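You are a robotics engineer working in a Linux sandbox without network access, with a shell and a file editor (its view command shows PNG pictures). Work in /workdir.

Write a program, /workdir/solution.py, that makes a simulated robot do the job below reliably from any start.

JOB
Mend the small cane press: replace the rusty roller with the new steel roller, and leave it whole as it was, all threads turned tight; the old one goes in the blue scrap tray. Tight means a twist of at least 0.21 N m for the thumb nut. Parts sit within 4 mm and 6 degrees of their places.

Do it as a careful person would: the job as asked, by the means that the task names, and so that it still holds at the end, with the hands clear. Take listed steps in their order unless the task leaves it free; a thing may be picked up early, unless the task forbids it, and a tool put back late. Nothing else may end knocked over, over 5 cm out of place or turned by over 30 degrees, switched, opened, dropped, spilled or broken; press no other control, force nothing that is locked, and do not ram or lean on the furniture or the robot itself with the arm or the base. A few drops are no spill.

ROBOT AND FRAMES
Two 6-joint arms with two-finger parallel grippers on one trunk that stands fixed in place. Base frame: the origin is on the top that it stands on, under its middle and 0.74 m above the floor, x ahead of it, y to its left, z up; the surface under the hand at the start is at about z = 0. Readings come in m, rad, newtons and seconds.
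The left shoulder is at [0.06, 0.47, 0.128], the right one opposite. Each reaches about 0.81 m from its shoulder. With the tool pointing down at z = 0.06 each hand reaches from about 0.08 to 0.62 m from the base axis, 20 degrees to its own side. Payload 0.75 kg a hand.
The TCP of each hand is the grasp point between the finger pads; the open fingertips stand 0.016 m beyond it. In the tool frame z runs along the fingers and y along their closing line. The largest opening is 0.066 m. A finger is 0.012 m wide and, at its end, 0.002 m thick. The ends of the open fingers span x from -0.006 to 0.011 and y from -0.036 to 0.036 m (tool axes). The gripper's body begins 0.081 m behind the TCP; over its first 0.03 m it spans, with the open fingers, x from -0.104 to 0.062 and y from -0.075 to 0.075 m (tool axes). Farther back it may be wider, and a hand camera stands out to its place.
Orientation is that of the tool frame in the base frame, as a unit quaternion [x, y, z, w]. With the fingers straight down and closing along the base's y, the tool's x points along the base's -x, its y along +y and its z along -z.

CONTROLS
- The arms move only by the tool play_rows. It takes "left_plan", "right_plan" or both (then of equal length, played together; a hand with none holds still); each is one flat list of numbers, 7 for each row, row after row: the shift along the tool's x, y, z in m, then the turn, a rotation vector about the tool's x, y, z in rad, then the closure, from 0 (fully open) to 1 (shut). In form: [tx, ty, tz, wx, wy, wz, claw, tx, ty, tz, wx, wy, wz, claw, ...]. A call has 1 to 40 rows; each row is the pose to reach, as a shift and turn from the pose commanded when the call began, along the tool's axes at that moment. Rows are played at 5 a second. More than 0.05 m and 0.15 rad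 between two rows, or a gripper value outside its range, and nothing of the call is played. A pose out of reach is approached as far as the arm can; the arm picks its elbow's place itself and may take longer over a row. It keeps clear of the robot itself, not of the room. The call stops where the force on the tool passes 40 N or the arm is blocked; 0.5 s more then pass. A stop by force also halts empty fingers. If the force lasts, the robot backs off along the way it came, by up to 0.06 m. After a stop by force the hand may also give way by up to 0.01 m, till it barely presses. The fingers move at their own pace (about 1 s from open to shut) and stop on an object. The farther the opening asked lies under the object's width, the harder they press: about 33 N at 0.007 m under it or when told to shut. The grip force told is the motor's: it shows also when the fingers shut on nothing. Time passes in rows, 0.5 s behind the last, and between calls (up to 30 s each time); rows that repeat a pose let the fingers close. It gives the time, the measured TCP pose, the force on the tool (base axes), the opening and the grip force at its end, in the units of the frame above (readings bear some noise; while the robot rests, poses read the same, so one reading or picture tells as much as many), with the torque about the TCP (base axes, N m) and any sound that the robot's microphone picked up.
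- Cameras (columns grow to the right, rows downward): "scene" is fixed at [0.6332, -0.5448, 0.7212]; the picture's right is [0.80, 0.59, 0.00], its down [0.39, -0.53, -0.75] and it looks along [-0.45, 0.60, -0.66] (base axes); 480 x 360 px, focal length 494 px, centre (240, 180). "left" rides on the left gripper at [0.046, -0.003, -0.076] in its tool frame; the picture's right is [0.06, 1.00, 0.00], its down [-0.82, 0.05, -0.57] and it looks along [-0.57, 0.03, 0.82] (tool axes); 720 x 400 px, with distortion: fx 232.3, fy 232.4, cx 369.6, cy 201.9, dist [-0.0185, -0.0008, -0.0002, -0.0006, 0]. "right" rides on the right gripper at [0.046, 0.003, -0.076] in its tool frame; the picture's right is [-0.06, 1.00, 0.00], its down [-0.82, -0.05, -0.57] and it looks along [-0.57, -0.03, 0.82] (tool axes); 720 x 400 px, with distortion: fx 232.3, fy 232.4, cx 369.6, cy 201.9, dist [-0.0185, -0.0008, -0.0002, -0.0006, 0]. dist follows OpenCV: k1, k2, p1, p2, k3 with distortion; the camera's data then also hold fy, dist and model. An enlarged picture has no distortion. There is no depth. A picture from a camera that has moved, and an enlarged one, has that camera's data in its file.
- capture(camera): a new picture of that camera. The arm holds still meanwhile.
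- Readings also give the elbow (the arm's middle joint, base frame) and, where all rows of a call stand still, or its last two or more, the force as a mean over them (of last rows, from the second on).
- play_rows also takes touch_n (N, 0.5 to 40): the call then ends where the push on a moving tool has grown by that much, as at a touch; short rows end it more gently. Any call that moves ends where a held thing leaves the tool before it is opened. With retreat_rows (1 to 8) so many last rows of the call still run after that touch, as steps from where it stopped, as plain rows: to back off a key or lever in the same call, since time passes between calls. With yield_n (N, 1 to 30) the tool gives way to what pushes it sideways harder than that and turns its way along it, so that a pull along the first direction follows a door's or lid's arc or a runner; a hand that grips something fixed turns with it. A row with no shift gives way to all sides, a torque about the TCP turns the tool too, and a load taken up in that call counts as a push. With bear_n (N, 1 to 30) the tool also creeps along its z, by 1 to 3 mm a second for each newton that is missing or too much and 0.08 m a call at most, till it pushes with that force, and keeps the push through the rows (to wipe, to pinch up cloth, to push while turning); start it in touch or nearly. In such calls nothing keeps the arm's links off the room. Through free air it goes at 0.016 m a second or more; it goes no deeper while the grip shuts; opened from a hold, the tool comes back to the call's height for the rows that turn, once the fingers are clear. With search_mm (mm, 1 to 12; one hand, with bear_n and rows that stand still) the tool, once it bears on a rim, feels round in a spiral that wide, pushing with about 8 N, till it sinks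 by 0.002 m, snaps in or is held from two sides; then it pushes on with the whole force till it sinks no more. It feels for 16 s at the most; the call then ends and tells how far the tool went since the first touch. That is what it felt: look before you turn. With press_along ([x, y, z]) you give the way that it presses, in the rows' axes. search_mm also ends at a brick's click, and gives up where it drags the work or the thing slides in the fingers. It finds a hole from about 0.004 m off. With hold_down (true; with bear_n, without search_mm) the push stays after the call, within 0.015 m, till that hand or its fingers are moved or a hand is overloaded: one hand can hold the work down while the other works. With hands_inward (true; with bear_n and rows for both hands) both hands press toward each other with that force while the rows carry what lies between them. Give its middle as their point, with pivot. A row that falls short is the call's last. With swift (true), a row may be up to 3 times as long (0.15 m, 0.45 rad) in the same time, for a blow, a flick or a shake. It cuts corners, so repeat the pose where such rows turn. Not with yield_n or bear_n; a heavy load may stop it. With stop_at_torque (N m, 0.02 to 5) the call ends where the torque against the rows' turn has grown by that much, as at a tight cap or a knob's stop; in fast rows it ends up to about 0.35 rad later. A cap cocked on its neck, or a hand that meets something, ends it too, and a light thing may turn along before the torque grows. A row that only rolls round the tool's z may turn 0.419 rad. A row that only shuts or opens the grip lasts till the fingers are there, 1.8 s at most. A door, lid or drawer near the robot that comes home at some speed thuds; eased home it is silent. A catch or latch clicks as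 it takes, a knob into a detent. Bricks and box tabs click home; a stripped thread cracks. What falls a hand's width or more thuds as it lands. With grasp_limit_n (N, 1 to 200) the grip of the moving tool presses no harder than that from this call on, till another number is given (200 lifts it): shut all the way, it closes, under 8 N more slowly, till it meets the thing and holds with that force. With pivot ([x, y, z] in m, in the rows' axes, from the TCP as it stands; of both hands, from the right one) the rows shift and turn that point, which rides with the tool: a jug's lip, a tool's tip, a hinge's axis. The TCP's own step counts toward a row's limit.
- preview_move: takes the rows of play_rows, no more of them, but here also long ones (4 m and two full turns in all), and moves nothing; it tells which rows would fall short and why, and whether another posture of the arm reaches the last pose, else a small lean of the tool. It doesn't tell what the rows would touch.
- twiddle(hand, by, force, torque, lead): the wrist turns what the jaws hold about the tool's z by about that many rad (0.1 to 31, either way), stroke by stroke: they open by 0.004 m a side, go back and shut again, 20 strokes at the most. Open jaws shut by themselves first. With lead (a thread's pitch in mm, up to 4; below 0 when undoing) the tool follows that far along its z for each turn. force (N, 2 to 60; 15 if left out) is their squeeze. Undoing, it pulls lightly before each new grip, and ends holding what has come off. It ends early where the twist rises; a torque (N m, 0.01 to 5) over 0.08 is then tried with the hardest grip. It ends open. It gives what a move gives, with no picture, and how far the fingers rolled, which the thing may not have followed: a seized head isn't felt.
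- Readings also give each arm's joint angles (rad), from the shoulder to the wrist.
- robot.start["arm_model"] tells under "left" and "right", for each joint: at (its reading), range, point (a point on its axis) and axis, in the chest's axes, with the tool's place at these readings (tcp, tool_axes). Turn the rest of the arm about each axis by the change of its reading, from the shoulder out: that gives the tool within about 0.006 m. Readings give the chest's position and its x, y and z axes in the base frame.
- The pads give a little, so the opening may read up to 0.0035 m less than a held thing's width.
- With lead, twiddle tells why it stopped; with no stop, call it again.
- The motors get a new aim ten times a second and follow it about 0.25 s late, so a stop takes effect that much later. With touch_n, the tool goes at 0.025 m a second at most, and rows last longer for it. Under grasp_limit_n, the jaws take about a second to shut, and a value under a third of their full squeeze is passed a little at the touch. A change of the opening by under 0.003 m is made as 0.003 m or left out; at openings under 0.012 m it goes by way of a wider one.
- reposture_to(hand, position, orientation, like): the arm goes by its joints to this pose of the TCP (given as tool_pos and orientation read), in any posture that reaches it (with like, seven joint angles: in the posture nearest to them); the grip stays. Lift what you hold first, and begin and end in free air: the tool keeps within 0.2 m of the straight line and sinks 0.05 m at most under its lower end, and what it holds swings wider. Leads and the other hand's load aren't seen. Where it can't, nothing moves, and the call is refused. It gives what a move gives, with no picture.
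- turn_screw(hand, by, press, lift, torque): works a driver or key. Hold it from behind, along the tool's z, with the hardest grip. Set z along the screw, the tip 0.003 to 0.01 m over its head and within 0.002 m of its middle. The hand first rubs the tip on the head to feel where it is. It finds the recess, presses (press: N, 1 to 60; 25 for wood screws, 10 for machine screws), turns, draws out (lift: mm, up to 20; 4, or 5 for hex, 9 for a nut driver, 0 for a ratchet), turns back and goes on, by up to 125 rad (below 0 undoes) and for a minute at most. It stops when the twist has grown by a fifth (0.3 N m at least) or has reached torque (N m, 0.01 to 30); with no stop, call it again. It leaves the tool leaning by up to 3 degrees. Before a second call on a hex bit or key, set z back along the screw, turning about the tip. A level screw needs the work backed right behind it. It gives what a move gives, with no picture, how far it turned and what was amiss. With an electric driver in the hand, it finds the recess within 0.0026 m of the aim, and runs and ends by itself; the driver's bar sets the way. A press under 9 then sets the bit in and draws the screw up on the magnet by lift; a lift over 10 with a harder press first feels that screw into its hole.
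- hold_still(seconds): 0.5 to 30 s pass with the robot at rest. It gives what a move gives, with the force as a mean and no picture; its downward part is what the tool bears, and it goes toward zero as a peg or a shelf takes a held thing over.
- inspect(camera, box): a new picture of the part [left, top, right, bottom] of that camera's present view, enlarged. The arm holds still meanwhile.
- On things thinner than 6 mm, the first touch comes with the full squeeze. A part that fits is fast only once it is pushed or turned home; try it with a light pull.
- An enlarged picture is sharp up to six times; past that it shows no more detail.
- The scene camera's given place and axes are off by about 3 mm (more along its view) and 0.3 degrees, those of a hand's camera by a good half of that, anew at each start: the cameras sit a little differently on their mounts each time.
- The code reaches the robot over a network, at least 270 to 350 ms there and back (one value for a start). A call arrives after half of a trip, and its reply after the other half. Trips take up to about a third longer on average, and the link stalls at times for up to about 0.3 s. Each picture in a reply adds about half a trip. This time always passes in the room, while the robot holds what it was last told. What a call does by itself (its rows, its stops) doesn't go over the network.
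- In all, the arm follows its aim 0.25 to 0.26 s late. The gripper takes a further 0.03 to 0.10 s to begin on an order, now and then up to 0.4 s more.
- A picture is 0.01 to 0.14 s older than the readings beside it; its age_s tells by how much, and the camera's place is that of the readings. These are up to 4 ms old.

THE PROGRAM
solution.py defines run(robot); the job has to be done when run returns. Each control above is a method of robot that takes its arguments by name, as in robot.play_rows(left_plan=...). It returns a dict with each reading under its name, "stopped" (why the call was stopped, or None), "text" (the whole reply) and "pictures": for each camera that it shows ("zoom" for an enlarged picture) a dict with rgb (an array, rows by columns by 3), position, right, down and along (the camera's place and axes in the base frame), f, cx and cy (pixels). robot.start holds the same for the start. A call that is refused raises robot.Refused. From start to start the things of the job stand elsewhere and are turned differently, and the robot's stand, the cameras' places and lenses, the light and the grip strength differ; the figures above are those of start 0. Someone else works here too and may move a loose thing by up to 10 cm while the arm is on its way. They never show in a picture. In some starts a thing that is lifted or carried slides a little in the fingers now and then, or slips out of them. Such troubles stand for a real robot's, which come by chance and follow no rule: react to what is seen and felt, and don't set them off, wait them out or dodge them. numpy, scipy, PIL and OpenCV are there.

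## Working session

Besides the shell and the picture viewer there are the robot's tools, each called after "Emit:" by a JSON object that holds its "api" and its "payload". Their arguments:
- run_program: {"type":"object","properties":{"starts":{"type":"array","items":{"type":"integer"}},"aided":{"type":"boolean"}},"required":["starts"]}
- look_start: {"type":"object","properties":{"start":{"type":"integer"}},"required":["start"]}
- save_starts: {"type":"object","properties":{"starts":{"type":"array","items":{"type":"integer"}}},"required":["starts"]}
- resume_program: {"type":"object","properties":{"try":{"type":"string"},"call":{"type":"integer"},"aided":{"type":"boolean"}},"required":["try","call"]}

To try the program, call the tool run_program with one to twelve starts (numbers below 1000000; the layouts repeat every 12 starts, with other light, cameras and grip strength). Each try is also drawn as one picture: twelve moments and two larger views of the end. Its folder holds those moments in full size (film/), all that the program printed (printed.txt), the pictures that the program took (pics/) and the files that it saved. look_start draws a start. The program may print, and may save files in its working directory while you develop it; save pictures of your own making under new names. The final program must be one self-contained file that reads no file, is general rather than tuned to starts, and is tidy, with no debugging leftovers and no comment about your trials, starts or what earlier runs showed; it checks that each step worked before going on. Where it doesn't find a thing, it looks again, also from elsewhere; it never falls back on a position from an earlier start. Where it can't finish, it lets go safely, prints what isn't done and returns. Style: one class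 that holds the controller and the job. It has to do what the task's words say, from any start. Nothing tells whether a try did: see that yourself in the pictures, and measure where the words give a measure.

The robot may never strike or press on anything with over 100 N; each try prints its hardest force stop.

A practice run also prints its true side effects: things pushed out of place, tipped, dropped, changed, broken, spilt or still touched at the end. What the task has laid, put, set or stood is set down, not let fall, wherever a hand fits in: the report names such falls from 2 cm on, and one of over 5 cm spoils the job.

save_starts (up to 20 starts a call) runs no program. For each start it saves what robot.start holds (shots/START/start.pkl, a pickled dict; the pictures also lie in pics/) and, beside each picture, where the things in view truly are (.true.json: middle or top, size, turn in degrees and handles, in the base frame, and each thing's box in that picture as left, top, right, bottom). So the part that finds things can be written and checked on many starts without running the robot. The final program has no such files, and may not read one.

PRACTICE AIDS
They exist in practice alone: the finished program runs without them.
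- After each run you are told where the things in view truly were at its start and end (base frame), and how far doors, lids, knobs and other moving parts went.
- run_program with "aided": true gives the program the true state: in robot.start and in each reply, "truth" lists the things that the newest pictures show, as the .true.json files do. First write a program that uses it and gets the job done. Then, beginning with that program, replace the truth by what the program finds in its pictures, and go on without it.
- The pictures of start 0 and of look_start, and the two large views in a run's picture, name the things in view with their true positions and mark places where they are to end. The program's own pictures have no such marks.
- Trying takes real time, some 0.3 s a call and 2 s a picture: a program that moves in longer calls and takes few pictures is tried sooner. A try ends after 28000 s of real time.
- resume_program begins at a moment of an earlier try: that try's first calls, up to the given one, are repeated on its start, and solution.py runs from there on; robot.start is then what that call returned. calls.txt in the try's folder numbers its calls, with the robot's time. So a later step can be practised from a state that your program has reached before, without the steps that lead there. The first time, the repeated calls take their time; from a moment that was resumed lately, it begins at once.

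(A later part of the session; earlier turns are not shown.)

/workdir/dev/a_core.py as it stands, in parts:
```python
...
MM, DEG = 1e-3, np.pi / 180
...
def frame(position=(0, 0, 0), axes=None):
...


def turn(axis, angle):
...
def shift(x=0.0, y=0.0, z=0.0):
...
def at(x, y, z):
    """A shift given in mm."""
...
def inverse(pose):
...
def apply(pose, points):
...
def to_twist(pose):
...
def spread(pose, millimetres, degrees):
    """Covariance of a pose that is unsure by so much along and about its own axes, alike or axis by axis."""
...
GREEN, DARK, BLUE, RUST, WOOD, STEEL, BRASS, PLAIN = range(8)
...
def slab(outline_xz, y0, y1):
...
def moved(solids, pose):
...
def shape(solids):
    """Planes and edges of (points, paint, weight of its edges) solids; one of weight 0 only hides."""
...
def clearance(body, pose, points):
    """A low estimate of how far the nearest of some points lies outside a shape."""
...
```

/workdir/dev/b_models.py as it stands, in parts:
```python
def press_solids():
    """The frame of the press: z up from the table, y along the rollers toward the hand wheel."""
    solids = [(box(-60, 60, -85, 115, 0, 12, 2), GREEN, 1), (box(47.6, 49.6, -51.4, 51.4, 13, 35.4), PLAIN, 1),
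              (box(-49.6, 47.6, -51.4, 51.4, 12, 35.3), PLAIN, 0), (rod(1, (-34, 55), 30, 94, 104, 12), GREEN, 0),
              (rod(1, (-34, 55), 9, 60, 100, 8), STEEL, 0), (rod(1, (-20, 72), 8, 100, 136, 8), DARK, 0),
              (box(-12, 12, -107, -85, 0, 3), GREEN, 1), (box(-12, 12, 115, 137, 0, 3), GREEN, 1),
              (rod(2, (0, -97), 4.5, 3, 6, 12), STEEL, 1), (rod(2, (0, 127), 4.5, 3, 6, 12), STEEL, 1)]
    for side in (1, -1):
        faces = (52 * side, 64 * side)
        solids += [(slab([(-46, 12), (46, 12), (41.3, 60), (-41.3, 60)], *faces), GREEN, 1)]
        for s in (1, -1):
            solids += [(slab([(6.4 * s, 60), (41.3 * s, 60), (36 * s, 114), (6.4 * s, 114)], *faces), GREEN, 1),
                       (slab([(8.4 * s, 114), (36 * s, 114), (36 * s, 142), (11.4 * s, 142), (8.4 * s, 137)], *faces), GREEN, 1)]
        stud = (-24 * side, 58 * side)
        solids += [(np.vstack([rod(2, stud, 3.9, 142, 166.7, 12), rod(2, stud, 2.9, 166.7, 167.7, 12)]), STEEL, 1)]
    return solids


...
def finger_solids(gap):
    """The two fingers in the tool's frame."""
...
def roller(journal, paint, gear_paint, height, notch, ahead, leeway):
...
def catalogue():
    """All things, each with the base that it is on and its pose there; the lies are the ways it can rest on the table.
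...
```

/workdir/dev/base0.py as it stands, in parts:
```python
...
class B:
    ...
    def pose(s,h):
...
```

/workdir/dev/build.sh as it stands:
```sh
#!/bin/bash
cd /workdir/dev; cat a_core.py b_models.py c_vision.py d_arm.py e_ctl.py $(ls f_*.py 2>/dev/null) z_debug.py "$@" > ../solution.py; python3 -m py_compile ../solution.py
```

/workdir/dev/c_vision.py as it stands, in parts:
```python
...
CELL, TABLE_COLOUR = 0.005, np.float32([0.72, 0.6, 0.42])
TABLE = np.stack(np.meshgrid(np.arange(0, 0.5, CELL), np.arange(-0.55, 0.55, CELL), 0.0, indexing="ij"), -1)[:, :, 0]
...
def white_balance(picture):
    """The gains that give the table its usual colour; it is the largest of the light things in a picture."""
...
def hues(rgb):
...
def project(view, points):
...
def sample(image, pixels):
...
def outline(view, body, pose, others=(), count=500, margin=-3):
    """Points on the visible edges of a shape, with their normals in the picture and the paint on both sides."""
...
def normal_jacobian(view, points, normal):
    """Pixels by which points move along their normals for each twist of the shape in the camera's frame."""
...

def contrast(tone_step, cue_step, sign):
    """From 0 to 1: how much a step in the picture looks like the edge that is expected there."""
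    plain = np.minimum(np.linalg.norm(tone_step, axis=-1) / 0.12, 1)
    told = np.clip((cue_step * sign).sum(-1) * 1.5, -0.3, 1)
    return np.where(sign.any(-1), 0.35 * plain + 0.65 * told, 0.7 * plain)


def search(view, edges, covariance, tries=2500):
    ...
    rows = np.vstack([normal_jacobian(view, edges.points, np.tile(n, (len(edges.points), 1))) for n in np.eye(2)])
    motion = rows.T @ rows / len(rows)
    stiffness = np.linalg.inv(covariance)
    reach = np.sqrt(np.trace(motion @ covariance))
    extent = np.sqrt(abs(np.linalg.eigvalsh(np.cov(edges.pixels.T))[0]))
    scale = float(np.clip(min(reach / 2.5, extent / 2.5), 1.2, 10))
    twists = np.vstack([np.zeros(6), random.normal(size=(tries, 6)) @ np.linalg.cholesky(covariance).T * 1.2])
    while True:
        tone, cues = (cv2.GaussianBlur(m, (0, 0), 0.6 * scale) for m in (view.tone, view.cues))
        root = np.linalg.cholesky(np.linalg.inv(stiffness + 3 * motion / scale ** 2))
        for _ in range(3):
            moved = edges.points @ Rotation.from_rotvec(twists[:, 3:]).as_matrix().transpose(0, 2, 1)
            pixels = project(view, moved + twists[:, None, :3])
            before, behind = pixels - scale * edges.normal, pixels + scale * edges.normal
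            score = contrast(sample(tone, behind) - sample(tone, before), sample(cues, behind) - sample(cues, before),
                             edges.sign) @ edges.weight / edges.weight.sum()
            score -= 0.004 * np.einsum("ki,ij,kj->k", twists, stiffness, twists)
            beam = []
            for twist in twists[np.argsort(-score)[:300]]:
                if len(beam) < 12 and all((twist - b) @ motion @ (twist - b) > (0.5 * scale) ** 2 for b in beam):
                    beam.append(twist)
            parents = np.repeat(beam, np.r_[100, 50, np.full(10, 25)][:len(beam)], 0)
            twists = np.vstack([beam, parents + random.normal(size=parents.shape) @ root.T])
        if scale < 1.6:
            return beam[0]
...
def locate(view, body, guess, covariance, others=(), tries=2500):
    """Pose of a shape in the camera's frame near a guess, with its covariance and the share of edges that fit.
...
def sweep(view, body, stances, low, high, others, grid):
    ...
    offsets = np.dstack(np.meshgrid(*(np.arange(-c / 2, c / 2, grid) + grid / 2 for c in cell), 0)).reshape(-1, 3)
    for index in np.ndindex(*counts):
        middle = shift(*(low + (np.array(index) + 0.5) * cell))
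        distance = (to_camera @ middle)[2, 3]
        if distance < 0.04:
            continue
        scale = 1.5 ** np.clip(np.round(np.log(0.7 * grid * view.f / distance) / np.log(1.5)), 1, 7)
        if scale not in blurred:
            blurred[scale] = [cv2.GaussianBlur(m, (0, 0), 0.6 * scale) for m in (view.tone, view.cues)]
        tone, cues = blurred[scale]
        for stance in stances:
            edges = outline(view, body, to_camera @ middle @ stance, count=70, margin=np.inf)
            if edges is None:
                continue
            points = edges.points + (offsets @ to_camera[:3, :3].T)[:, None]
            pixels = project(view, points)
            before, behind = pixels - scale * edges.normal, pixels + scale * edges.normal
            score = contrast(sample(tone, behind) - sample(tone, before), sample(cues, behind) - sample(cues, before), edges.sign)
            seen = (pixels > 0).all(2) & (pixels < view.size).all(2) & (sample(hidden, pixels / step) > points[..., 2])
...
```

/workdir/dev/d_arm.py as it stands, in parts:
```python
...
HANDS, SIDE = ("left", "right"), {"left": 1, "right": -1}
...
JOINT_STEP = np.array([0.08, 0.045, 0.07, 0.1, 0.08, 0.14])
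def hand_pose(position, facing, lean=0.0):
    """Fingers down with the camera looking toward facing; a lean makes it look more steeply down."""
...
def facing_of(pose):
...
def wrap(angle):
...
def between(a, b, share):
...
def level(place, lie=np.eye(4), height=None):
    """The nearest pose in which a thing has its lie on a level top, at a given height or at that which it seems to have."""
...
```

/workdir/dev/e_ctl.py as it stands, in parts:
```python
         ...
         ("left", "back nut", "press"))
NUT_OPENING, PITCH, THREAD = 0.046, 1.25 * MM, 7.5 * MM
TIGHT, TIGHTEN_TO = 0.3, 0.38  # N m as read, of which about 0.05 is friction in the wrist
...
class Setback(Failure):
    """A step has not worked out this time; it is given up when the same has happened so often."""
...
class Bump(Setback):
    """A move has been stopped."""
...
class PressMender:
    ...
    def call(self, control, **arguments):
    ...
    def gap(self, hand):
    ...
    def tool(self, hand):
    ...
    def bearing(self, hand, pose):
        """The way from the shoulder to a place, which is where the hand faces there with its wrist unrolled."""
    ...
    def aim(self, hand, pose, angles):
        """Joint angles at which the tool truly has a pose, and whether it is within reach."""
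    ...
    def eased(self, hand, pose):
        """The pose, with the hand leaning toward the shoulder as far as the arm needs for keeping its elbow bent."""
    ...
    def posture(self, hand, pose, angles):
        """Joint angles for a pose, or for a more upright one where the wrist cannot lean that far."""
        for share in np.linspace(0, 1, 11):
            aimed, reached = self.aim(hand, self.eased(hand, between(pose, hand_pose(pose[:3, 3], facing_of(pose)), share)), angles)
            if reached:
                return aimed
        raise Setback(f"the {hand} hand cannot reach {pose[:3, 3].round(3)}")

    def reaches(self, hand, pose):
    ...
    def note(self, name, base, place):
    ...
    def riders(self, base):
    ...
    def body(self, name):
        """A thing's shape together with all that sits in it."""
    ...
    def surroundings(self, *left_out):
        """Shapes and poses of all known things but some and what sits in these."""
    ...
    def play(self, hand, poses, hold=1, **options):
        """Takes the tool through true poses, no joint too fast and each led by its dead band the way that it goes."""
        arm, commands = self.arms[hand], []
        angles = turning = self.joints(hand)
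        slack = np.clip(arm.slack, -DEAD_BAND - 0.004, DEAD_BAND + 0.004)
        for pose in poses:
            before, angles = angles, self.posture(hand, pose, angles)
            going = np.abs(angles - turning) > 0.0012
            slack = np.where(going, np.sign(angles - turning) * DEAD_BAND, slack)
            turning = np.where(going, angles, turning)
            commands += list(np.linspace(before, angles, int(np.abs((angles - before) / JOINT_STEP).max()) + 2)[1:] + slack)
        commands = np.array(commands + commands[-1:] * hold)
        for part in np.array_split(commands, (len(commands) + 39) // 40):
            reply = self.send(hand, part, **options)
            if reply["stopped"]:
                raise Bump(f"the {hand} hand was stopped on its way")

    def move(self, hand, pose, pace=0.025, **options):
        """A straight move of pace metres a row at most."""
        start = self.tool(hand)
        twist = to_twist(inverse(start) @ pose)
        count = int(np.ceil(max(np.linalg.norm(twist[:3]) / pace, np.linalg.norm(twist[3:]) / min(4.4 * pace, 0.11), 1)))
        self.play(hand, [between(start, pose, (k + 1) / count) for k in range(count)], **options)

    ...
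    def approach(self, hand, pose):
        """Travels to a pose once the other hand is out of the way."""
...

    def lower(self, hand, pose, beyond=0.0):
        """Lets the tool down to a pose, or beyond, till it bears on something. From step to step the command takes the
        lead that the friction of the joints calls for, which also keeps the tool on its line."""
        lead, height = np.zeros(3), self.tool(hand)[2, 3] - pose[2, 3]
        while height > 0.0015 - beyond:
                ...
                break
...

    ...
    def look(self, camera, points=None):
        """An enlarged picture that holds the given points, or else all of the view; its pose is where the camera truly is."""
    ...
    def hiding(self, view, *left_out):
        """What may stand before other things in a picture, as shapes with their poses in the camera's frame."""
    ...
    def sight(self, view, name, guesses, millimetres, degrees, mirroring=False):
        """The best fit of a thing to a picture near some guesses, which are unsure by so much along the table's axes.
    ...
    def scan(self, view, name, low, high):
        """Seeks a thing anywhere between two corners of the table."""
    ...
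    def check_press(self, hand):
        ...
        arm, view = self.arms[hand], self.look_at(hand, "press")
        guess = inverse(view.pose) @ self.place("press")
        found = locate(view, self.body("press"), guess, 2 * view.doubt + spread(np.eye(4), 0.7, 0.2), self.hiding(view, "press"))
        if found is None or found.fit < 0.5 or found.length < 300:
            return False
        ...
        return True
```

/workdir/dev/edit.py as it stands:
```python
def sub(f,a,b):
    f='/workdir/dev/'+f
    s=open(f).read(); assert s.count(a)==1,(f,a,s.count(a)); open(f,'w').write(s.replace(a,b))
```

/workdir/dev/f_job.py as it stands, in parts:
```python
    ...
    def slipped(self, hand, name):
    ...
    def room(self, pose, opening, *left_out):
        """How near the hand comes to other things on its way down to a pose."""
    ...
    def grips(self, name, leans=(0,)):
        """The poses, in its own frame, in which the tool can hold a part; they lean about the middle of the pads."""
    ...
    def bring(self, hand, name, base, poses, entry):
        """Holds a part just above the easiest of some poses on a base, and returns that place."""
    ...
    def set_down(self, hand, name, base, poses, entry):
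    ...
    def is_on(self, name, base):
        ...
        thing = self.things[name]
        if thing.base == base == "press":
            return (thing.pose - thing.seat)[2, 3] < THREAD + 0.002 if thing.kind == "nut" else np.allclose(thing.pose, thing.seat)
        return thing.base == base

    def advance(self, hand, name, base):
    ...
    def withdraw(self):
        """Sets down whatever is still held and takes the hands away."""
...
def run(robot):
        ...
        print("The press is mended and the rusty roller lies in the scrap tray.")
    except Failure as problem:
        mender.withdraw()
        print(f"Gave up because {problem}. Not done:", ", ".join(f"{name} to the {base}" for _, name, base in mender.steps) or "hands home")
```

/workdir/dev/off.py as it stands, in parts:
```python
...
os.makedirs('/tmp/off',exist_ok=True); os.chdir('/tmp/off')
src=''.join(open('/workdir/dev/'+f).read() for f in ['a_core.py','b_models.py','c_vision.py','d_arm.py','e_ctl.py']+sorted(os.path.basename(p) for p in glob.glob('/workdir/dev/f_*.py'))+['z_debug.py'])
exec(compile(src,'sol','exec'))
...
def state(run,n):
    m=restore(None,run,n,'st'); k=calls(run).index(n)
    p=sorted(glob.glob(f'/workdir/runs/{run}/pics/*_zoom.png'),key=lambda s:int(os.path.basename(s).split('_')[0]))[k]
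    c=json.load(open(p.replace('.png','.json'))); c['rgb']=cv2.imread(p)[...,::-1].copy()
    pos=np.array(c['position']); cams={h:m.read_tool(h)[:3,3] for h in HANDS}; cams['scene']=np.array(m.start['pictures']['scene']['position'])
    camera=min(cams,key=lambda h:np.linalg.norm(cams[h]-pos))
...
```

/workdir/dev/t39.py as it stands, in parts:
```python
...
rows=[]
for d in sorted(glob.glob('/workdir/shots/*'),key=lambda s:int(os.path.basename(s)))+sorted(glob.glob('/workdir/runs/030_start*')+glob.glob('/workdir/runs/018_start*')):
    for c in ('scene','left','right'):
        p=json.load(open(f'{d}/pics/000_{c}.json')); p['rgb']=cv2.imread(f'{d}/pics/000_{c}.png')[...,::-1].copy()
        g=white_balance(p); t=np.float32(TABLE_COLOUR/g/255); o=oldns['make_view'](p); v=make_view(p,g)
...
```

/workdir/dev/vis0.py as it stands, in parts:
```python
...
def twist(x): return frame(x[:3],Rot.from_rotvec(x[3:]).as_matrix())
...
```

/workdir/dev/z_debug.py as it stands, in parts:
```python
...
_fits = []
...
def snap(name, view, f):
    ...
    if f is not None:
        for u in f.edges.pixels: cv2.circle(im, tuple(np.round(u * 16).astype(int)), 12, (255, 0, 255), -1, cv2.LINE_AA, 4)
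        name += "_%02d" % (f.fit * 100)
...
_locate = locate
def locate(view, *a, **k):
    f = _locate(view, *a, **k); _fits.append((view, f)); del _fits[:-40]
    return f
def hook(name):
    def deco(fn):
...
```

```bash
cd /workdir/dev && cat > _e.py <<'E'
from edit import sub
sub('e_ctl.py','''            if reply["stopped"]:
                raise Bump(''','''            if reply["stopped"] and any(self.slipped(hand, name) for name in self.riders(hand)):
                raise Setback(f"a part has slipped out of the {hand} hand")
            if reply["stopped"]:
                raise Bump(''')
E
python3 _e.py; awk 'length>120{print FILENAME":"FNR": "$0}' {a_core,b_models,c_vision,d_arm,e_ctl,f_job}.py; cat > unused.py <<'E'
import ast,re,collections
src=''.join(open('/workdir/dev/'+f+'.py').read() for f in 'a_core b_models c_vision d_arm e_ctl f_job'.split())
t=ast.parse(src)
loads=collections.Counter(); stores=set()
for n in ast.walk(t):
    if isinstance(n,ast.Name): (loads.update([n.id]) if isinstance(n.ctx,ast.Load) else stores.add(n.id))
    elif isinstance(n,ast.Attribute): (loads.update([n.attr]) if isinstance(n.ctx,ast.Load) else stores.add(n.attr))
    elif isinstance(n,(ast.FunctionDef,ast.ClassDef)): stores.add(n.name)
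    elif isinstance(n,ast.Call) and getattr(n.func,'id','')=='Record': stores.update(k.arg for k in n.keywords)
print('never loaded:',sorted(s for s in stores if not loads[s]))
for f in ast.walk(t):
    if isinstance(f,ast.FunctionDef):
        l={n.id for n in ast.walk(f) if isinstance(n,ast.Name) and isinstance(n.ctx,ast.Load)}
        s={n.id for n in ast.walk(f) if isinstance(n,ast.Name) and isinstance(n.ctx,ast.Store)}|{a.arg for a in f.args.args}
        if s-l-{'_'}: print(f.name,s-l-{'_'})
E
python3 unused.py
```

```text
b_models.py:14:                        (slab([(8.4 * s, 114), (36 * s, 114), (36 * s, 142), (11.4 * s, 142), (8.4 * s, 137)], *faces), GREEN, 1)]
b_models.py:47:         solids += [(box(notch + 9 * s, notch + 20 * s, *rail, 29.8, 40.8), WOOD, 1) for notch in (-78, 0, 78) for s in (1, -1)]
b_models.py:53:     return [(np.array([(sx * (55 - inset + 10 * np.cos(a)), sy * (90 - inset + 10 * np.sin(a)), z) for inset, z in ((4, 0), (0, 35))
b_models.py:60:     return solids + [(rod(2, (60, y), radius, 0, top, 12), DARK, 0) for y in (-470, 470) for radius, top in ((105, 12), (60, 160))]
b_models.py:85:     return Record(kind="fixture", solids=solids, paint=paint, symmetry=symmetry, base="table", pose=pose, lies=[np.eye(4)])
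b_models.py:114:     A part's seat is its pose in the press, its entry how far above that it may first touch, and its shelf where it waits
b_models.py:115:     meanwhile. Its play is how it can shift and turn in the fingers, and its leeway how far it may have done so and still
b_models.py:119:               "rusty roller": roller(6, RUST, RUST, 66, -78, 1, (4, 4)), "new roller": roller(6, STEEL, STEEL, 66, 78, 6, (4, 4)),
c_vision.py:118:     seen &= (depth[0] > points[:, 2] - 0.0007) & (np.minimum(depth[1], depth[2]) > points[:, 2] - slack - 0.01 * rounded[edge])
c_vision.py:175:     lines = [edges.pixels[:, None] + offsets[:, None] * edges.normal[:, None] + s * tangent[:, None] for s in (-1.5, 0, 1.5)]
c_vision.py:203:         rows, strayed, step = normal_jacobian(view, edges.points, edges.normal), to_twist(pose @ inverse(guess)), np.zeros(6)
c_vision.py:212:     return Record(pose=pose, covariance=np.linalg.inv(information / 4 + stiffness), fit=np.average(agrees, weights=edges.weight),
c_vision.py:244:             score = contrast(sample(tone, behind) - sample(tone, before), sample(cues, behind) - sample(cues, before), edges.sign)
c_vision.py:250:         if len(kept) < 8 and all(np.abs(apply(pose, body.corners) - apply(k, body.corners)).max() > 3 * grid for k in kept):
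d_arm.py:53:     for point, axis, turned in zip(arm.points, arm.axes, Rotation.from_rotvec(arm.axes * (angles - arm.at)[:, None]).as_matrix()):
d_arm.py:82:     """The nearest pose in which a thing has its lie on a level top, at a given height or at that which it seems to have."""
e_ctl.py:50:         return frame(self.reading[hand + "_tool_pos"], Rotation.from_quat(self.reading[hand + "_orientation"]).as_matrix())
e_ctl.py:112:             aimed, reached = self.aim(hand, self.eased(hand, between(pose, hand_pose(pose[:3, 3], facing_of(pose)), share)), angles)
e_ctl.py:119:         waist, wrist = bearing * arm.axes[0, 2], wrap(bearing - facing_of(pose)) * np.sign(arm.axes[-1] @ arm.tool[:3, 2])
e_ctl.py:146:         solids = [solid for rider in self.riders(name) for solid in moved(self.things[rider].solids, self.things[rider].pose)]
e_ctl.py:184:             commands += list(np.linspace(before, angles, int(np.abs((angles - before) / JOINT_STEP).max()) + 2)[1:] + slack)
e_ctl.py:197:         count = int(np.ceil(max(np.linalg.norm(twist[:3]) / pace, np.linalg.norm(twist[3:]) / min(4.4 * pace, 0.11), 1)))
e_ctl.py:229:         self.approach(hand, min((above @ shift(0.04, side * aside) for side in (1, -1)), key=lambda pose: abs(pose[0, 3] - 0.23)))
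e_ctl.py:255:             lead = np.clip(lead + 0.5 * (wanted - self.tool(hand))[:3, 3], (-0.0025, -0.0025, -0.008), (0.0025, 0.0025, 0))
e_ctl.py:279:         """An enlarged picture that holds the given points, or else all of the view; its pose is where the camera truly is."""
e_ctl.py:305:         scene = self.surroundings(*left_out) + [(shape(finger_solids(self.gap(hand))), self.tool(hand)) for hand in HANDS]
e_ctl.py:314:         to_camera, tries, spin = inverse(view.pose), 2500 if len(guesses) == 1 else 1200, 9 if thing.kind == "nut" else 0
e_ctl.py:334:         guesses = [guess for guess in guesses if all(clearance(*other, [(*guess[:2, 3], 0.002)]) > 0 for other in others)]
e_ctl.py:340:         view = self.look(hand, apply(self.tool(hand), np.array([(x, y, z) for x, z in ((12, 20), (-12, -10)) for y in (-42, 42)]) * MM))
e_ctl.py:350:         found = locate(view, self.body("press"), guess, 2 * view.doubt + spread(np.eye(4), 0.7, 0.2), self.hiding(view, "press"))
f_job.py:37:         """Whether the fixed camera finds the press, the tray or the rest; the press also shows how that camera stands."""
f_job.py:60:         for hand, name, x, y in (("right", "bridge", 115, 0), ("right", "front nut", 105, -130), ("left", "back nut", 105, 130)):
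f_job.py:81:             base = "tray" if (np.abs(apply(inverse(self.place("tray")), place[:3, 3])[:2]) < (0.06, 0.095)).all() else "table"
f_job.py:96:         The rest looks much the same when it is shifted by the spacing of its blocks, so these poses are tried as well."""
f_job.py:136:         fits = [(base, found) for base, found in fits + [("table", self.scan(view, name, centre[:2] - 0.13, centre[:2] + 0.13))] if found]
f_job.py:175:         return 300 * min(room, 0.01) - abs(wrap(self.bearing(hand, pose) - facing_of(pose))) - 100 * (not self.reaches(hand, pose))
f_job.py:205:         taken = self.surroundings(name) + [(self.things[other].shape, place) for other, place in self.parking.items() if other != name]
f_job.py:210:                 cells = np.clip(np.round((points - TABLE[0, 0])[:, :2] / CELL).astype(int), 0, np.array(self.bare.shape) - 1)
f_job.py:214:                         self.reaches(hand, shift(z=0.06) @ place @ grip) and self.room(place @ grip, thing.width + 0.02, name) > 0.01
f_job.py:260:             lead = np.clip(lead + 0.5 * (wanted - self.tool(hand))[:3, 3], (-0.0025, -0.0025, 0), (0.0025, 0.0025, 0.012))
f_job.py:348:         """Turns the nut as far as the wrist goes, down the thread for way 1 and up for -1; tells whether it was stopped."""
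f_job.py:380:         place = self.bring(hand, name, "press", [start @ turn("z", k * 30 * DEG) for k in range(12)], thing.entry - THREAD)
f_job.py:395:             twists.append(self.call("play_rows", **{hand + "_plan": [0, 0, 0, 0, 0, step, 1] * 3})[hand + "_wrist_torque"][2])
f_job.py:444:             self.set_down(hand, name, base, [turn("z", angle) @ at(0, -3, 4) @ thing.lies[0] for angle in (0, np.pi)], 0.035)
f_job.py:454:             return (thing.pose - thing.seat)[2, 3] < THREAD + 0.002 if thing.kind == "nut" else np.allclose(thing.pose, thing.seat)
f_job.py:534:         print(f"Gave up because {problem}. Not done:", ", ".join(f"{name} to the {base}" for _, name, base in mender.steps) or "hands home")
never loaded: ['_', '__init__']
```

```bash
cd /workdir/dev && mkdir -p old/pre_tidy && cp a_core.py b_models.py c_vision.py d_arm.py e_ctl.py f_job.py old/pre_tidy/ && cat > _e.py <<'E'
from edit import sub
B,C,D,E_,F='b_models.py','c_vision.py','d_arm.py','e_ctl.py','f_job.py'
sub(B,'''            solids += [(slab([(6.4 * s, 60), (41.3 * s, 60), (36 * s, 114), (6.4 * s, 114)], *faces), GREEN, 1),
                       (slab([(8.4 * s, 114), (36 * s, 114), (36 * s, 142), (11.4 * s, 142), (8.4 * s, 137)], *faces), GREEN, 1)]
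''','''            solids += [(slab(np.multiply(cheek, (s, 1)), *faces), GREEN, 1) for cheek in cheeks]
''')
sub(B,'''    for side in (1, -1):
        faces = (52 * side''','''    cheeks = ([(6.4, 60), (41.3, 60), (36, 114), (6.4, 114)],
              [(8.4, 114), (36, 114), (36, 142), (11.4, 142), (8.4, 137)])
    for side in (1, -1):
        faces = (52 * side''')
sub(B,'''WOOD, 1) for notch in (-78, 0, 78) for s in (1, -1)]''','''WOOD, 1)
                   for notch in (-78, 0, 78) for s in (1, -1)]''')
sub(B,''', z) for inset, z in ((4, 0), (0, 35))
                       for sx in (1, -1) for sy in (1, -1) for a in arc]), BLUE, 1)]''',''', z)
                       for inset, z in ((4, 0), (0, 35)) for sx in (1, -1) for sy in (1, -1) for a in arc]), BLUE, 1)]''')
sub(B,'''DARK, 0) for y in (-470, 470) for radius''','''DARK, 0)
                     for y in (-470, 470) for radius''')
sub(B,'''symmetry=symmetry, base="table", pose=pose, lies''','''symmetry=symmetry,
                  base="table", pose=pose, lies''')
sub(B,'''    A part's seat is its pose in the press, its entry how far above that it may first touch, and its shelf where it waits
    meanwhile. Its play is how it can shift and turn in the fingers, and its leeway how far it may have done so and still
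    be fitted, both in mm and degrees."""''','''    A part's seat is its pose in the press, its entry how far above that it may first touch, and its shelf where it
    waits meanwhile. Its play is how it can shift and turn in the fingers, and its leeway how far it may have done so
    and still be fitted, both in mm and degrees."""''')
sub(B,'''(4, 4)), "new roller": roller(''','''(4, 4)),
              "new roller": roller(''')
sub(C,'''    seen &= (depth[0] > points[:, 2] - 0.0007) & (np.minimum(depth[1], depth[2]) > points[:, 2] - slack - 0.01 * rounded[edge])
''','''    seen &= depth[0] > points[:, 2] - 0.0007
    seen &= np.minimum(depth[1], depth[2]) > points[:, 2] - slack - 0.01 * rounded[edge]
''')
sub(C,'''    lines = [edges.pixels[:, None] + offsets[:, None] * edges.normal[:, None] + s * tangent[:, None] for s in (-1.5, 0, 1.5)]
''','''    across = edges.pixels[:, None] + offsets[:, None] * edges.normal[:, None]
    lines = [across + s * tangent[:, None] for s in (-1.5, 0, 1.5)]
''')
sub(C,'''        rows, strayed, step = normal_jacobian(view, edges.points, edges.normal), to_twist(pose @ inverse(guess)), np.zeros(6)
''','''        rows = normal_jacobian(view, edges.points, edges.normal)
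        strayed, step = to_twist(pose @ inverse(guess)), np.zeros(6)
''')
sub(C,'''stiffness), fit=np.average(agrees, weights=edges.weight),
                  least=(agrees @ telling / telling.sum(0)).min(), length=edges.weight.sum() * edges.step, edges=edges)''','''stiffness), length=edges.weight.sum() * edges.step,
                  fit=np.average(agrees, weights=edges.weight), least=(agrees @ telling / telling.sum(0)).min())''')
sub(C,'''def contrast(tone_step, cue_step, sign):
    """From 0 to 1: how much a step in the picture looks like the edge that is expected there."""
    plain = np.minimum(np.linalg.norm(tone_step, axis=-1) / 0.12, 1)
    told = np.clip((cue_step * sign).sum(-1) * 1.5, -0.3, 1)
    return np.where(sign.any(-1), 0.35 * plain + 0.65 * told, 0.7 * plain)
''','''def contrast(maps, edges, pixels, scale):
    """From 0 to 1: how much the steps in the tone and the cues at some pixels look like the expected edges."""
    tone, cues = (sample(m, pixels + scale * edges.normal) - sample(m, pixels - scale * edges.normal) for m in maps)
    plain = np.minimum(np.linalg.norm(tone, axis=-1) / 0.12, 1)
    told = np.clip((cues * edges.sign).sum(-1) * 1.5, -0.3, 1)
    return np.where(edges.sign.any(-1), 0.35 * plain + 0.65 * told, 0.7 * plain)


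def blurred_maps(view, scale):
    return [cv2.GaussianBlur(m, (0, 0), 0.6 * scale) for m in (view.tone, view.cues)]
''')
sub(C,'''        tone, cues = (cv2.GaussianBlur(m, (0, 0), 0.6 * scale) for m in (view.tone, view.cues))
''','''        maps = blurred_maps(view, scale)
''')
sub(C,'''            moved = edges.points @ Rotation.from_rotvec(twists[:, 3:]).as_matrix().transpose(0, 2, 1)
            pixels = project(view, moved + twists[:, None, :3])
            before, behind = pixels - scale * edges.normal, pixels + scale * edges.normal
            score = contrast(sample(tone, behind) - sample(tone, before), sample(cues, behind) - sample(cues, before),
                             edges.sign) @ edges.weight / edges.weight.sum()
''','''            turned = edges.points @ Rotation.from_rotvec(twists[:, 3:]).as_matrix().transpose(0, 2, 1)
            pixels = project(view, turned + twists[:, None, :3])
            score = contrast(maps, edges, pixels, scale) @ edges.weight / edges.weight.sum()
''')
sub(C,'''            blurred[scale] = [cv2.GaussianBlur(m, (0, 0), 0.6 * scale) for m in (view.tone, view.cues)]
        tone, cues = blurred[scale]
''','''            blurred[scale] = blurred_maps(view, scale)
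''')
sub(C,'''            before, behind = pixels - scale * edges.normal, pixels + scale * edges.normal
            score = contrast(sample(tone, behind) - sample(tone, before), sample(cues, behind) - sample(cues, before), edges.sign)
''','''            score = contrast(blurred[scale], edges, pixels, scale)
''')
sub(C,'''        if len(kept) < 8 and all(np.abs(apply(pose, body.corners) - apply(k, body.corners)).max() > 3 * grid for k in kept):
''','''        if len(kept) < 8 and all(np.abs(apply(pose - other, body.corners)).max() > 3 * grid for other in kept):
''')
sub(D,'''    for point, axis, turned in zip(arm.points, arm.axes, Rotation.from_rotvec(arm.axes * (angles - arm.at)[:, None]).as_matrix()):
''','''    turns = Rotation.from_rotvec(arm.axes * (angles - arm.at)[:, None]).as_matrix()
    for point, axis, turned in zip(arm.points, arm.axes, turns):
''')
sub(D,"at a given height or at that which it seems to have.","at a given height or else at its own.")
sub(E_,'''        return frame(self.reading[hand + "_tool_pos"], Rotation.from_quat(self.reading[hand + "_orientation"]).as_matrix())
''','''        axes = Rotation.from_quat(self.reading[hand + "_orientation"]).as_matrix()
        return frame(self.reading[hand + "_tool_pos"], axes)
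''')
sub(E_,'''        for share in np.linspace(0, 1, 11):
            aimed, reached = self.aim(hand, self.eased(hand, between(pose, hand_pose(pose[:3, 3], facing_of(pose)), share)), angles)
''','''        upright = hand_pose(pose[:3, 3], facing_of(pose))
        for share in np.linspace(0, 1, 11):
            aimed, reached = self.aim(hand, self.eased(hand, between(pose, upright, share)), angles)
''')
sub(E_,'''        waist, wrist = bearing * arm.axes[0, 2], wrap(bearing - facing_of(pose)) * np.sign(arm.axes[-1] @ arm.tool[:3, 2])
        return np.allclose(self.eased(hand, pose), pose) and self.aim(hand, pose, np.r_[waist, arm.at[1:5], wrist])[1]
''','''        wrist = wrap(bearing - facing_of(pose)) * np.sign(arm.axes[-1] @ arm.tool[:3, 2])
        angles = np.r_[bearing * arm.axes[0, 2], arm.at[1:5], wrist]
        return np.allclose(self.eased(hand, pose), pose) and self.aim(hand, pose, angles)[1]
''')
sub(E_,'''        solids = [solid for rider in self.riders(name) for solid in moved(self.things[rider].solids, self.things[rider].pose)]
''','''        riders = [self.things[rider] for rider in self.riders(name)]
        solids = [solid for rider in riders for solid in moved(rider.solids, rider.pose)]
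''')
sub(E_,'''            commands += list(np.linspace(before, angles, int(np.abs((angles - before) / JOINT_STEP).max()) + 2)[1:] + slack)
''','''            count = int(np.abs((angles - before) / JOINT_STEP).max()) + 1
            commands += list(np.linspace(before, angles, count + 1)[1:] + slack)
''')
sub(E_,'''        twist = to_twist(inverse(start) @ pose)
        count = int(np.ceil(max(np.linalg.norm(twist[:3]) / pace, np.linalg.norm(twist[3:]) / min(4.4 * pace, 0.11), 1)))
''','''        distance, angle = np.linalg.norm(to_twist(inverse(start) @ pose).reshape(2, 3), axis=1)
        count = int(np.ceil(max(distance / pace, angle / min(4.4 * pace, 0.11), 1)))
''')
sub(E_,'''        self.approach(hand, min((above @ shift(0.04, side * aside) for side in (1, -1)), key=lambda pose: abs(pose[0, 3] - 0.23)))
''','''        choices = [above @ shift(0.04, side * aside) for side in (1, -1)]
        self.approach(hand, min(choices, key=lambda choice: abs(choice[0, 3] - 0.23)))
''')
sub(E_,'''            lead = np.clip(lead + 0.5 * (wanted - self.tool(hand))[:3, 3], (-0.0025, -0.0025, -0.008), (0.0025, 0.0025, 0))
''','''            lead = self.next_lead(hand, wanted, lead, -0.008, 0)
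''')
sub(E_,'''    def lower(self, hand, pose, beyond=0.0):
        """Lets the tool down to a pose, or beyond, till it bears on something. From step to step the command takes the
        lead that the friction of the joints calls for, which also keeps the tool on its line."""
''','''    def next_lead(self, hand, wanted, lead, low, high):
        """How far the next step's command has to lead the tool against the joints' friction to keep it on its line."""
        return np.clip(lead + 0.5 * (wanted - self.tool(hand))[:3, 3], (-0.0025, -0.0025, low), (0.0025, 0.0025, high))

    def lower(self, hand, pose, beyond=0.0):
        """Lets the tool down step by step to a pose, or beyond, till it bears on something."""
''')
sub(F,'''lead = np.clip(lead + 0.5 * (wanted - self.tool(hand))[:3, 3], (-0.0025, -0.0025, 0), (0.0025, 0.0025, 0.012))''','''lead = self.next_lead(hand, wanted, lead, 0, 0.012)''')
sub(E_,"An enlarged picture that holds the given points, or else all of the view; its pose is where the camera truly is.","An enlarged picture of the given points, or else of all in view; its pose is where the camera truly is.")
sub(E_,'''        scene = self.surroundings(*left_out) + [(shape(finger_solids(self.gap(hand))), self.tool(hand)) for hand in HANDS]
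''','''        scene = self.surroundings(*left_out)
        scene += [(shape(finger_solids(self.gap(hand))), self.tool(hand)) for hand in HANDS]
''')
sub(E_,'''        to_camera, tries, spin = inverse(view.pose), 2500 if len(guesses) == 1 else 1200, 9 if thing.kind == "nut" else 0
''','''        to_camera, tries = inverse(view.pose), 2500 if len(guesses) == 1 else 1200
        spin = 9 if thing.kind == "nut" else 0
''')
sub(E_,'''        guesses = [guess for guess in guesses if all(clearance(*other, [(*guess[:2, 3], 0.002)]) > 0 for other in others)]
        return self.sight(view, name, guesses, (8''','''        free = [guess for guess in guesses if all(clearance(*other, [(*guess[:2, 3], 0.002)]) > 0 for other in others)]
        return self.sight(view, name, free, (8''')
sub(E_,'''        view = self.look(hand, apply(self.tool(hand), np.array([(x, y, z) for x, z in ((12, 20), (-12, -10)) for y in (-42, 42)]) * MM))
''','''        tips = np.array([(x, y, z) for x, z in ((12, 20), (-12, -10)) for y in (-42, 42)]) * MM
        view = self.look(hand, apply(self.tool(hand), tips))
''')
sub(E_,'''        guess = inverse(view.pose) @ self.place("press")
        found = locate(view, self.body("press"), guess, 2 * view.doubt + spread(np.eye(4), 0.7, 0.2), self.hiding(view, "press"))
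''','''        guess, doubt = inverse(view.pose) @ self.place("press"), 2 * view.doubt + spread(np.eye(4), 0.7, 0.2)
        found = locate(view, self.body("press"), guess, doubt, self.hiding(view, "press"))
''')
sub(F,"the press also shows how that camera stands.","the press also shows how it stands.")
sub(F,'''        for hand, name, x, y in (("right", "bridge", 115, 0), ("right", "front nut", 105, -130), ("left", "back nut", 105, 130)):
''','''        for hand, name, x, y in PARKING:
''')
sub(E_,'''NUT_OPENING, PITCH''','''PARKING = (("right", "bridge", 115, 0), ("right", "front nut", 105, -130), ("left", "back nut", 105, 130))  # mm
NUT_OPENING, PITCH''')
sub(F,'''            base = "tray" if (np.abs(apply(inverse(self.place("tray")), place[:3, 3])[:2]) < (0.06, 0.095)).all() else "table"
''','''            x, y, _ = apply(inverse(self.place("tray")), place[:3, 3])
            base = "tray" if abs(x) < 0.06 and abs(y) < 0.095 else "table"
''')
sub(F,"The rest looks much the same when it is shifted by the spacing of its blocks, so these poses are tried as well.","The rest looks much the same when shifted by the spacing of its blocks, so these poses are tried as well.")
sub(F,'''        fits = [(base, found) for base, found in fits + [("table", self.scan(view, name, centre[:2] - 0.13, centre[:2] + 0.13))] if found]
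        for base, found in sorted(fits, key=lambda entry: -entry[1].merit):
''','''        fits.append(("table", self.scan(view, name, centre[:2] - 0.13, centre[:2] + 0.13)))
        for base, found in sorted((entry for entry in fits if entry[1]), key=lambda entry: -entry[1].merit):
''')
sub(F,'''        return 300 * min(room, 0.01) - abs(wrap(self.bearing(hand, pose) - facing_of(pose))) - 100 * (not self.reaches(hand, pose))
''','''        roll = abs(wrap(self.bearing(hand, pose) - facing_of(pose)))
        return 300 * min(room, 0.01) - roll - 100 * (not self.reaches(hand, pose))
''')
sub(F,'''        taken = self.surroundings(name) + [(self.things[other].shape, place) for other, place in self.parking.items() if other != name]
''','''        taken = self.surroundings(name)
        taken += [(self.things[other].shape, place) for other, place in self.parking.items() if other != name]
''')
sub(F,'''                cells = np.clip(np.round((points - TABLE[0, 0])[:, :2] / CELL).astype(int), 0, np.array(self.bare.shape) - 1)
''','''                cells = np.round((points - TABLE[0, 0])[:, :2] / CELL).astype(int)
                cells = np.clip(cells, 0, np.array(self.bare.shape) - 1)
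''')
sub(F,'''                        self.reaches(hand, shift(z=0.06) @ place @ grip) and self.room(place @ grip, thing.width + 0.02, name) > 0.01
                        for grip in self.grips(name)):
''','''                        self.reaches(hand, shift(z=0.06) @ place @ grip)
                        and self.room(place @ grip, thing.width + 0.02, name) > 0.01 for grip in self.grips(name)):
''')
sub(F,"Turns the nut as far as the wrist goes, down the thread for way 1 and up for -1; tells whether it was stopped.","Turns the nut as far as the wrist goes, down for way 1 and up for -1; tells whether it was stopped.")
sub(F,'''        place = self.bring(hand, name, "press", [start @ turn("z", k * 30 * DEG) for k in range(12)], thing.entry - THREAD)
''','''        poses = [start @ turn("z", k * 30 * DEG) for k in range(12)]
        place = self.bring(hand, name, "press", poses, thing.entry - THREAD)
''')
sub(F,'''            twists.append(self.call("play_rows", **{hand + "_plan": [0, 0, 0, 0, 0, step, 1] * 3})[hand + "_wrist_torque"][2])
''','''            self.call("play_rows", **{hand + "_plan": [0, 0, 0, 0, 0, step, 1] * 3})
            twists.append(self.reading[hand + "_wrist_torque"][2])
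''')
sub(F,'''            self.set_down(hand, name, base, [turn("z", angle) @ at(0, -3, 4) @ thing.lies[0] for angle in (0, np.pi)], 0.035)
''','''            lie = at(0, -3, 4) @ thing.lies[0]
            self.set_down(hand, name, base, [lie, turn("z", np.pi) @ lie], 0.035)
''')
sub(F,'''        if thing.base == base == "press":
            return (thing.pose - thing.seat)[2, 3] < THREAD + 0.002 if thing.kind == "nut" else np.allclose(thing.pose, thing.seat)
        return thing.base == base
''','''        if thing.base != base or base != "press":
            return thing.base == base
        if thing.kind == "nut":
            return (thing.pose - thing.seat)[2, 3] < THREAD + 0.002
        return np.allclose(thing.pose, thing.seat)
''')
sub(F,'''    except Failure as problem:
        mender.withdraw()
        print(f"Gave up because {problem}. Not done:", ", ".join(f"{name} to the {base}" for _, name, base in mender.steps) or "hands home")
''','''    except (Failure, ArithmeticError, ValueError) as problem:
        left = [f"{name} to the {base}" for _, name, base in mender.steps] or ["hands away"]
        print(f"Gave up: {problem}. Not done: {', '.join(left)}.")
        mender.withdraw()
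''')
sub('z_debug.py','''    f = _locate(view, *a, **k); _fits.append((view, f)); del _fits[:-40]
''','''    f = _locate(view, *a, **k); _fits.append((view, f)); del _fits[:-40]
    if f is not None: f.body, f.others = a[0], (a[3] if len(a) > 3 else ())
''')
sub('z_debug.py','''        for u in f.edges.pixels: cv2''','''        e = outline(view, f.body, f.pose, f.others)
        for u in (e.pixels if e else ()): cv2''')
E
python3 _e.py && awk 'length>120{print FILENAME":"FNR": "$0}' {a_core,b_models,c_vision,d_arm,e_ctl,f_job}.py; python3 unused.py; ./build.sh x_none.py && echo built
```

```text
c_vision.py:218:     return Record(pose=pose, covariance=np.linalg.inv(information / 4 + stiffness), length=edges.weight.sum() * edges.step,
never loaded: ['_', '__init__']
built
```

```bash
cd /workdir/dev && cat > t40.py <<'E'
from off import *
def load(p):
    c=json.load(open(p.replace('.png','.json'))); c['rgb']=cv2.imread(p)[...,::-1].copy(); return c
for d in sorted(glob.glob('/workdir/runs/030_start*'))[:12:2]:
    st={c:load(f'{d}/pics/000_{c}.png') for c in ('scene','left','right')}
    g={c:white_balance(p) for c,p in st.items()}
    names=sorted(glob.glob(d+'/s[0-9]*.jpg')); 
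    zs=sorted(glob.glob(d+'/pics/*_zoom.png'),key=lambda s:int(os.path.basename(s).split('_')[0]))
    out={'left':[],'right':[],'scene':[]}
    for z in zs:
        c=load(z)
        if np.linalg.norm(np.array(c['position'])-st['scene']['position'])<0.01: cam='scene'
        else: cam='left' if c['along'][1]<-0.2 else 'right' if c['along'][1]>0.2 else None
        if cam is None or (cam!='scene' and c['f']>520): continue
        try: w=white_balance(c)
        except Exception as e: continue
        out[cam].append(hues(np.float32(TABLE_COLOUR*g[cam]/w))[0,0]-hues(TABLE_COLOUR)[0,0])
    for cam,v in out.items():
        print(d[-2:],cam,len(v),*(np.percentile(v,q,axis=0).round(2) for q in (15,50,85)) if v else '')
E
OMP_NUM_THREADS=1 python3 t40.py
```

```text
36 left 13 [-0.26  0.01  0.02] [-0.15  0.01  0.03] [-0.11  0.01  0.03]
36 right 55 [-0.25  0.    0.01] [-0.19  0.01  0.02] [-0.11  0.01  0.03]
36 scene 7 [ 0.03 -0.01 -0.01] [ 0.04 -0.01 -0.01] [ 0.04 -0.   -0.01]
38 left 20 [-0.28 -0.   -0.01] [-0.2   0.01  0.02] [-0.09  0.01  0.03]
38 right 55 [-0.39 -0.08 -0.02] [-0.14  0.    0.01] [-0.07  0.01  0.03]
38 scene 7 [-0.01 -0.   -0.  ] [-0.01 -0.   -0.  ] [-0. -0.  0.]
40 left 21 [-0.19  0.    0.01] [-0.06  0.01  0.02] [-0.04  0.02  0.04]
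40 right 54 [-0.31 -0.06  0.01] [-0.17  0.    0.02] [-0.1   0.01  0.03]
40 scene 7 [ 0.03 -0.   -0.  ] [ 0.04 -0.    0.  ] [ 0.05 -0.    0.  ]
42 left 21 [-0.25  0.    0.01] [-0.13  0.    0.02] [-0.09  0.01  0.03]
42 right 68 [-0.39  0.    0.02] [-0.24  0.02  0.03] [-0.15  0.03  0.05]
42 scene 7 [ 0.04 -0.   -0.01] [ 0.04 -0.   -0.01] [ 0.05 -0.   -0.01]
44 left 21 [-0.24 -0.01 -0.01] [-0.13  0.    0.02] [-0.09  0.01  0.02]
44 right 55 [-0.4  -0.05 -0.01] [-0.25 -0.    0.01] [-0.15  0.01  0.03]
44 scene 7 [ 0.04 -0.01 -0.01] [ 0.05 -0.   -0.01] [ 0.06 -0.   -0.01]
46 left 21 [-0.24 -0.02 -0.  ] [-0.18  0.    0.02] [-0.13  0.01  0.03]
46 right 53 [-0.34 -0.05  0.  ] [-0.21  0.    0.01] [-0.12  0.01  0.02]
46 scene 7 [ 0.  0. -0.] [ 0.01  0.   -0.  ] [0.01 0.   0.  ]
```

```bash
cd /workdir/dev && cat > _e.py <<'E'
from edit import sub
sub('c_vision.py','''    return Record(pose=pose, covariance=np.linalg.inv(information / 4 + stiffness), length=edges.weight.sum() * edges.step,
                  fit=np.average(agrees, weights=edges.weight), least=(agrees @ telling / telling.sum(0)).min())''','''    return Record(pose=pose, covariance=np.linalg.inv(information / 4 + stiffness),
                  fit=np.average(agrees, weights=edges.weight), least=(agrees @ telling / telling.sum(0)).min(),
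                  length=edges.weight.sum() * edges.step)''')
sub('f_job.py','except (Failure, ArithmeticError, ValueError) as problem:','except Exception as problem:')
E
python3 _e.py && ./build.sh x_none.py && echo built && cat > t41.py <<'E'
from off import *
import pickle, importlib, types
ns={}
exec(''.join(open('/workdir/dev/old/pre_tidy/'+f+'.py').read() for f in 'a_core b_models c_vision d_arm e_ctl f_job'.split()),ns)
for n,t in catalogue().items():
    o=ns['catalogue']()[n]
    print(n,np.allclose(np.sort(t.shape.corners,0),np.sort(o.shape.corners,0)),end='; ')
print()
for s in (1067,1084,4):
    start=pickle.load(open(f'/workdir/shots/{s}/start.pkl','rb'))
    for cls,mv in ((PressMender,make_view),(ns['PressMender'],ns['make_view'])):
        m=cls(Record(start=start)); v=mv(start['pictures']['scene'],m.gains['scene']); v.camera='scene'; v.doubt=spread(np.eye(4),2.5,.2)
        if cls is PressMender: PressMender.sight=PressMender.sight
        for name in ('press','tray','rest'):
            f=m.scan(v,name,(0,-.42),(.42,.42))
            if f: m.note(name,'table',level(f.place,height=0))
            if cls is not PressMender: print(s,'old',name,f and (round(f.fit,2),((f.place[:3,3]-(0 if name=='press' else m.place('press')[:3,3]))*1000).round(1)))
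E
OMP_NUM_THREADS=1 python3 t41.py 2>&1 | cut -c1-130
```

```text
built
press True; tray True; rest True; trunk True; rusty roller True; new roller True; top roller True; bridge True; front nut True; ba
sight scene press  fit 0.84 least 0.84 paint 0.83 len 684 at [220.8  -1.2  -0.2] yaw 0.3  
sight scene tray  fit 0.85 least 0.79 paint 0.83 len 153 at [ 45.8 268.    0.5] yaw -3.9  
sight scene rest  fit 0.73 least 0.58 paint 0.82 len 552 at [   5.2 -275.9    1.3] yaw -12.9  
1067 old press (np.float64(0.84), array([220.8,  -1.2,  -0.2]))
1067 old tray (np.float64(0.85), array([ 45.8, 268. ,   0.5]))
1067 old rest (np.float64(0.73), array([   5.2, -275.9,    1.3]))
sight scene press  fit 0.80 least 0.75 paint 0.76 len 968 at [168.1 -54.3  -3.1] yaw 0.3  
sight scene tray  fit 0.78 least 0.78 paint 0.84 len 440 at [ 53.8 265.9  -3.8] yaw 1.2  
sight scene rest  fit 0.70 least 0.63 paint 0.57 len 296 at [ -19.  -178.6   -0.9] yaw -4.2  
1084 old press (np.float64(0.8), array([168.1, -54.3,  -3.1]))
1084 old tray (np.float64(0.78), array([ 53.8, 265.9,  -3.8]))
1084 old rest (np.float64(0.7), array([ -19. , -178.6,   -0.9]))
sight scene press  fit 0.80 least 0.77 paint 0.81 len 835 at [168.7 -48.4  -1.4] yaw -0.3  
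sight scene tray  fit 0.89 least 0.83 paint 0.92 len 353 at [ 56.3 265.1  -2.3] yaw 1.2  
sight scene rest  fit 0.62 least 0.61 paint 0.60 len 356 at [ -22.9 -183.5    0.1] yaw -4.6  
4 old press (np.float64(0.8), array([168.7, -48.4,  -1.4]))
4 old tray (np.float64(0.89), array([ 56.3, 265.1,  -2.3]))
4 old rest (np.float64(0.62), array([ -22.9, -183.5,    0.1]))
```

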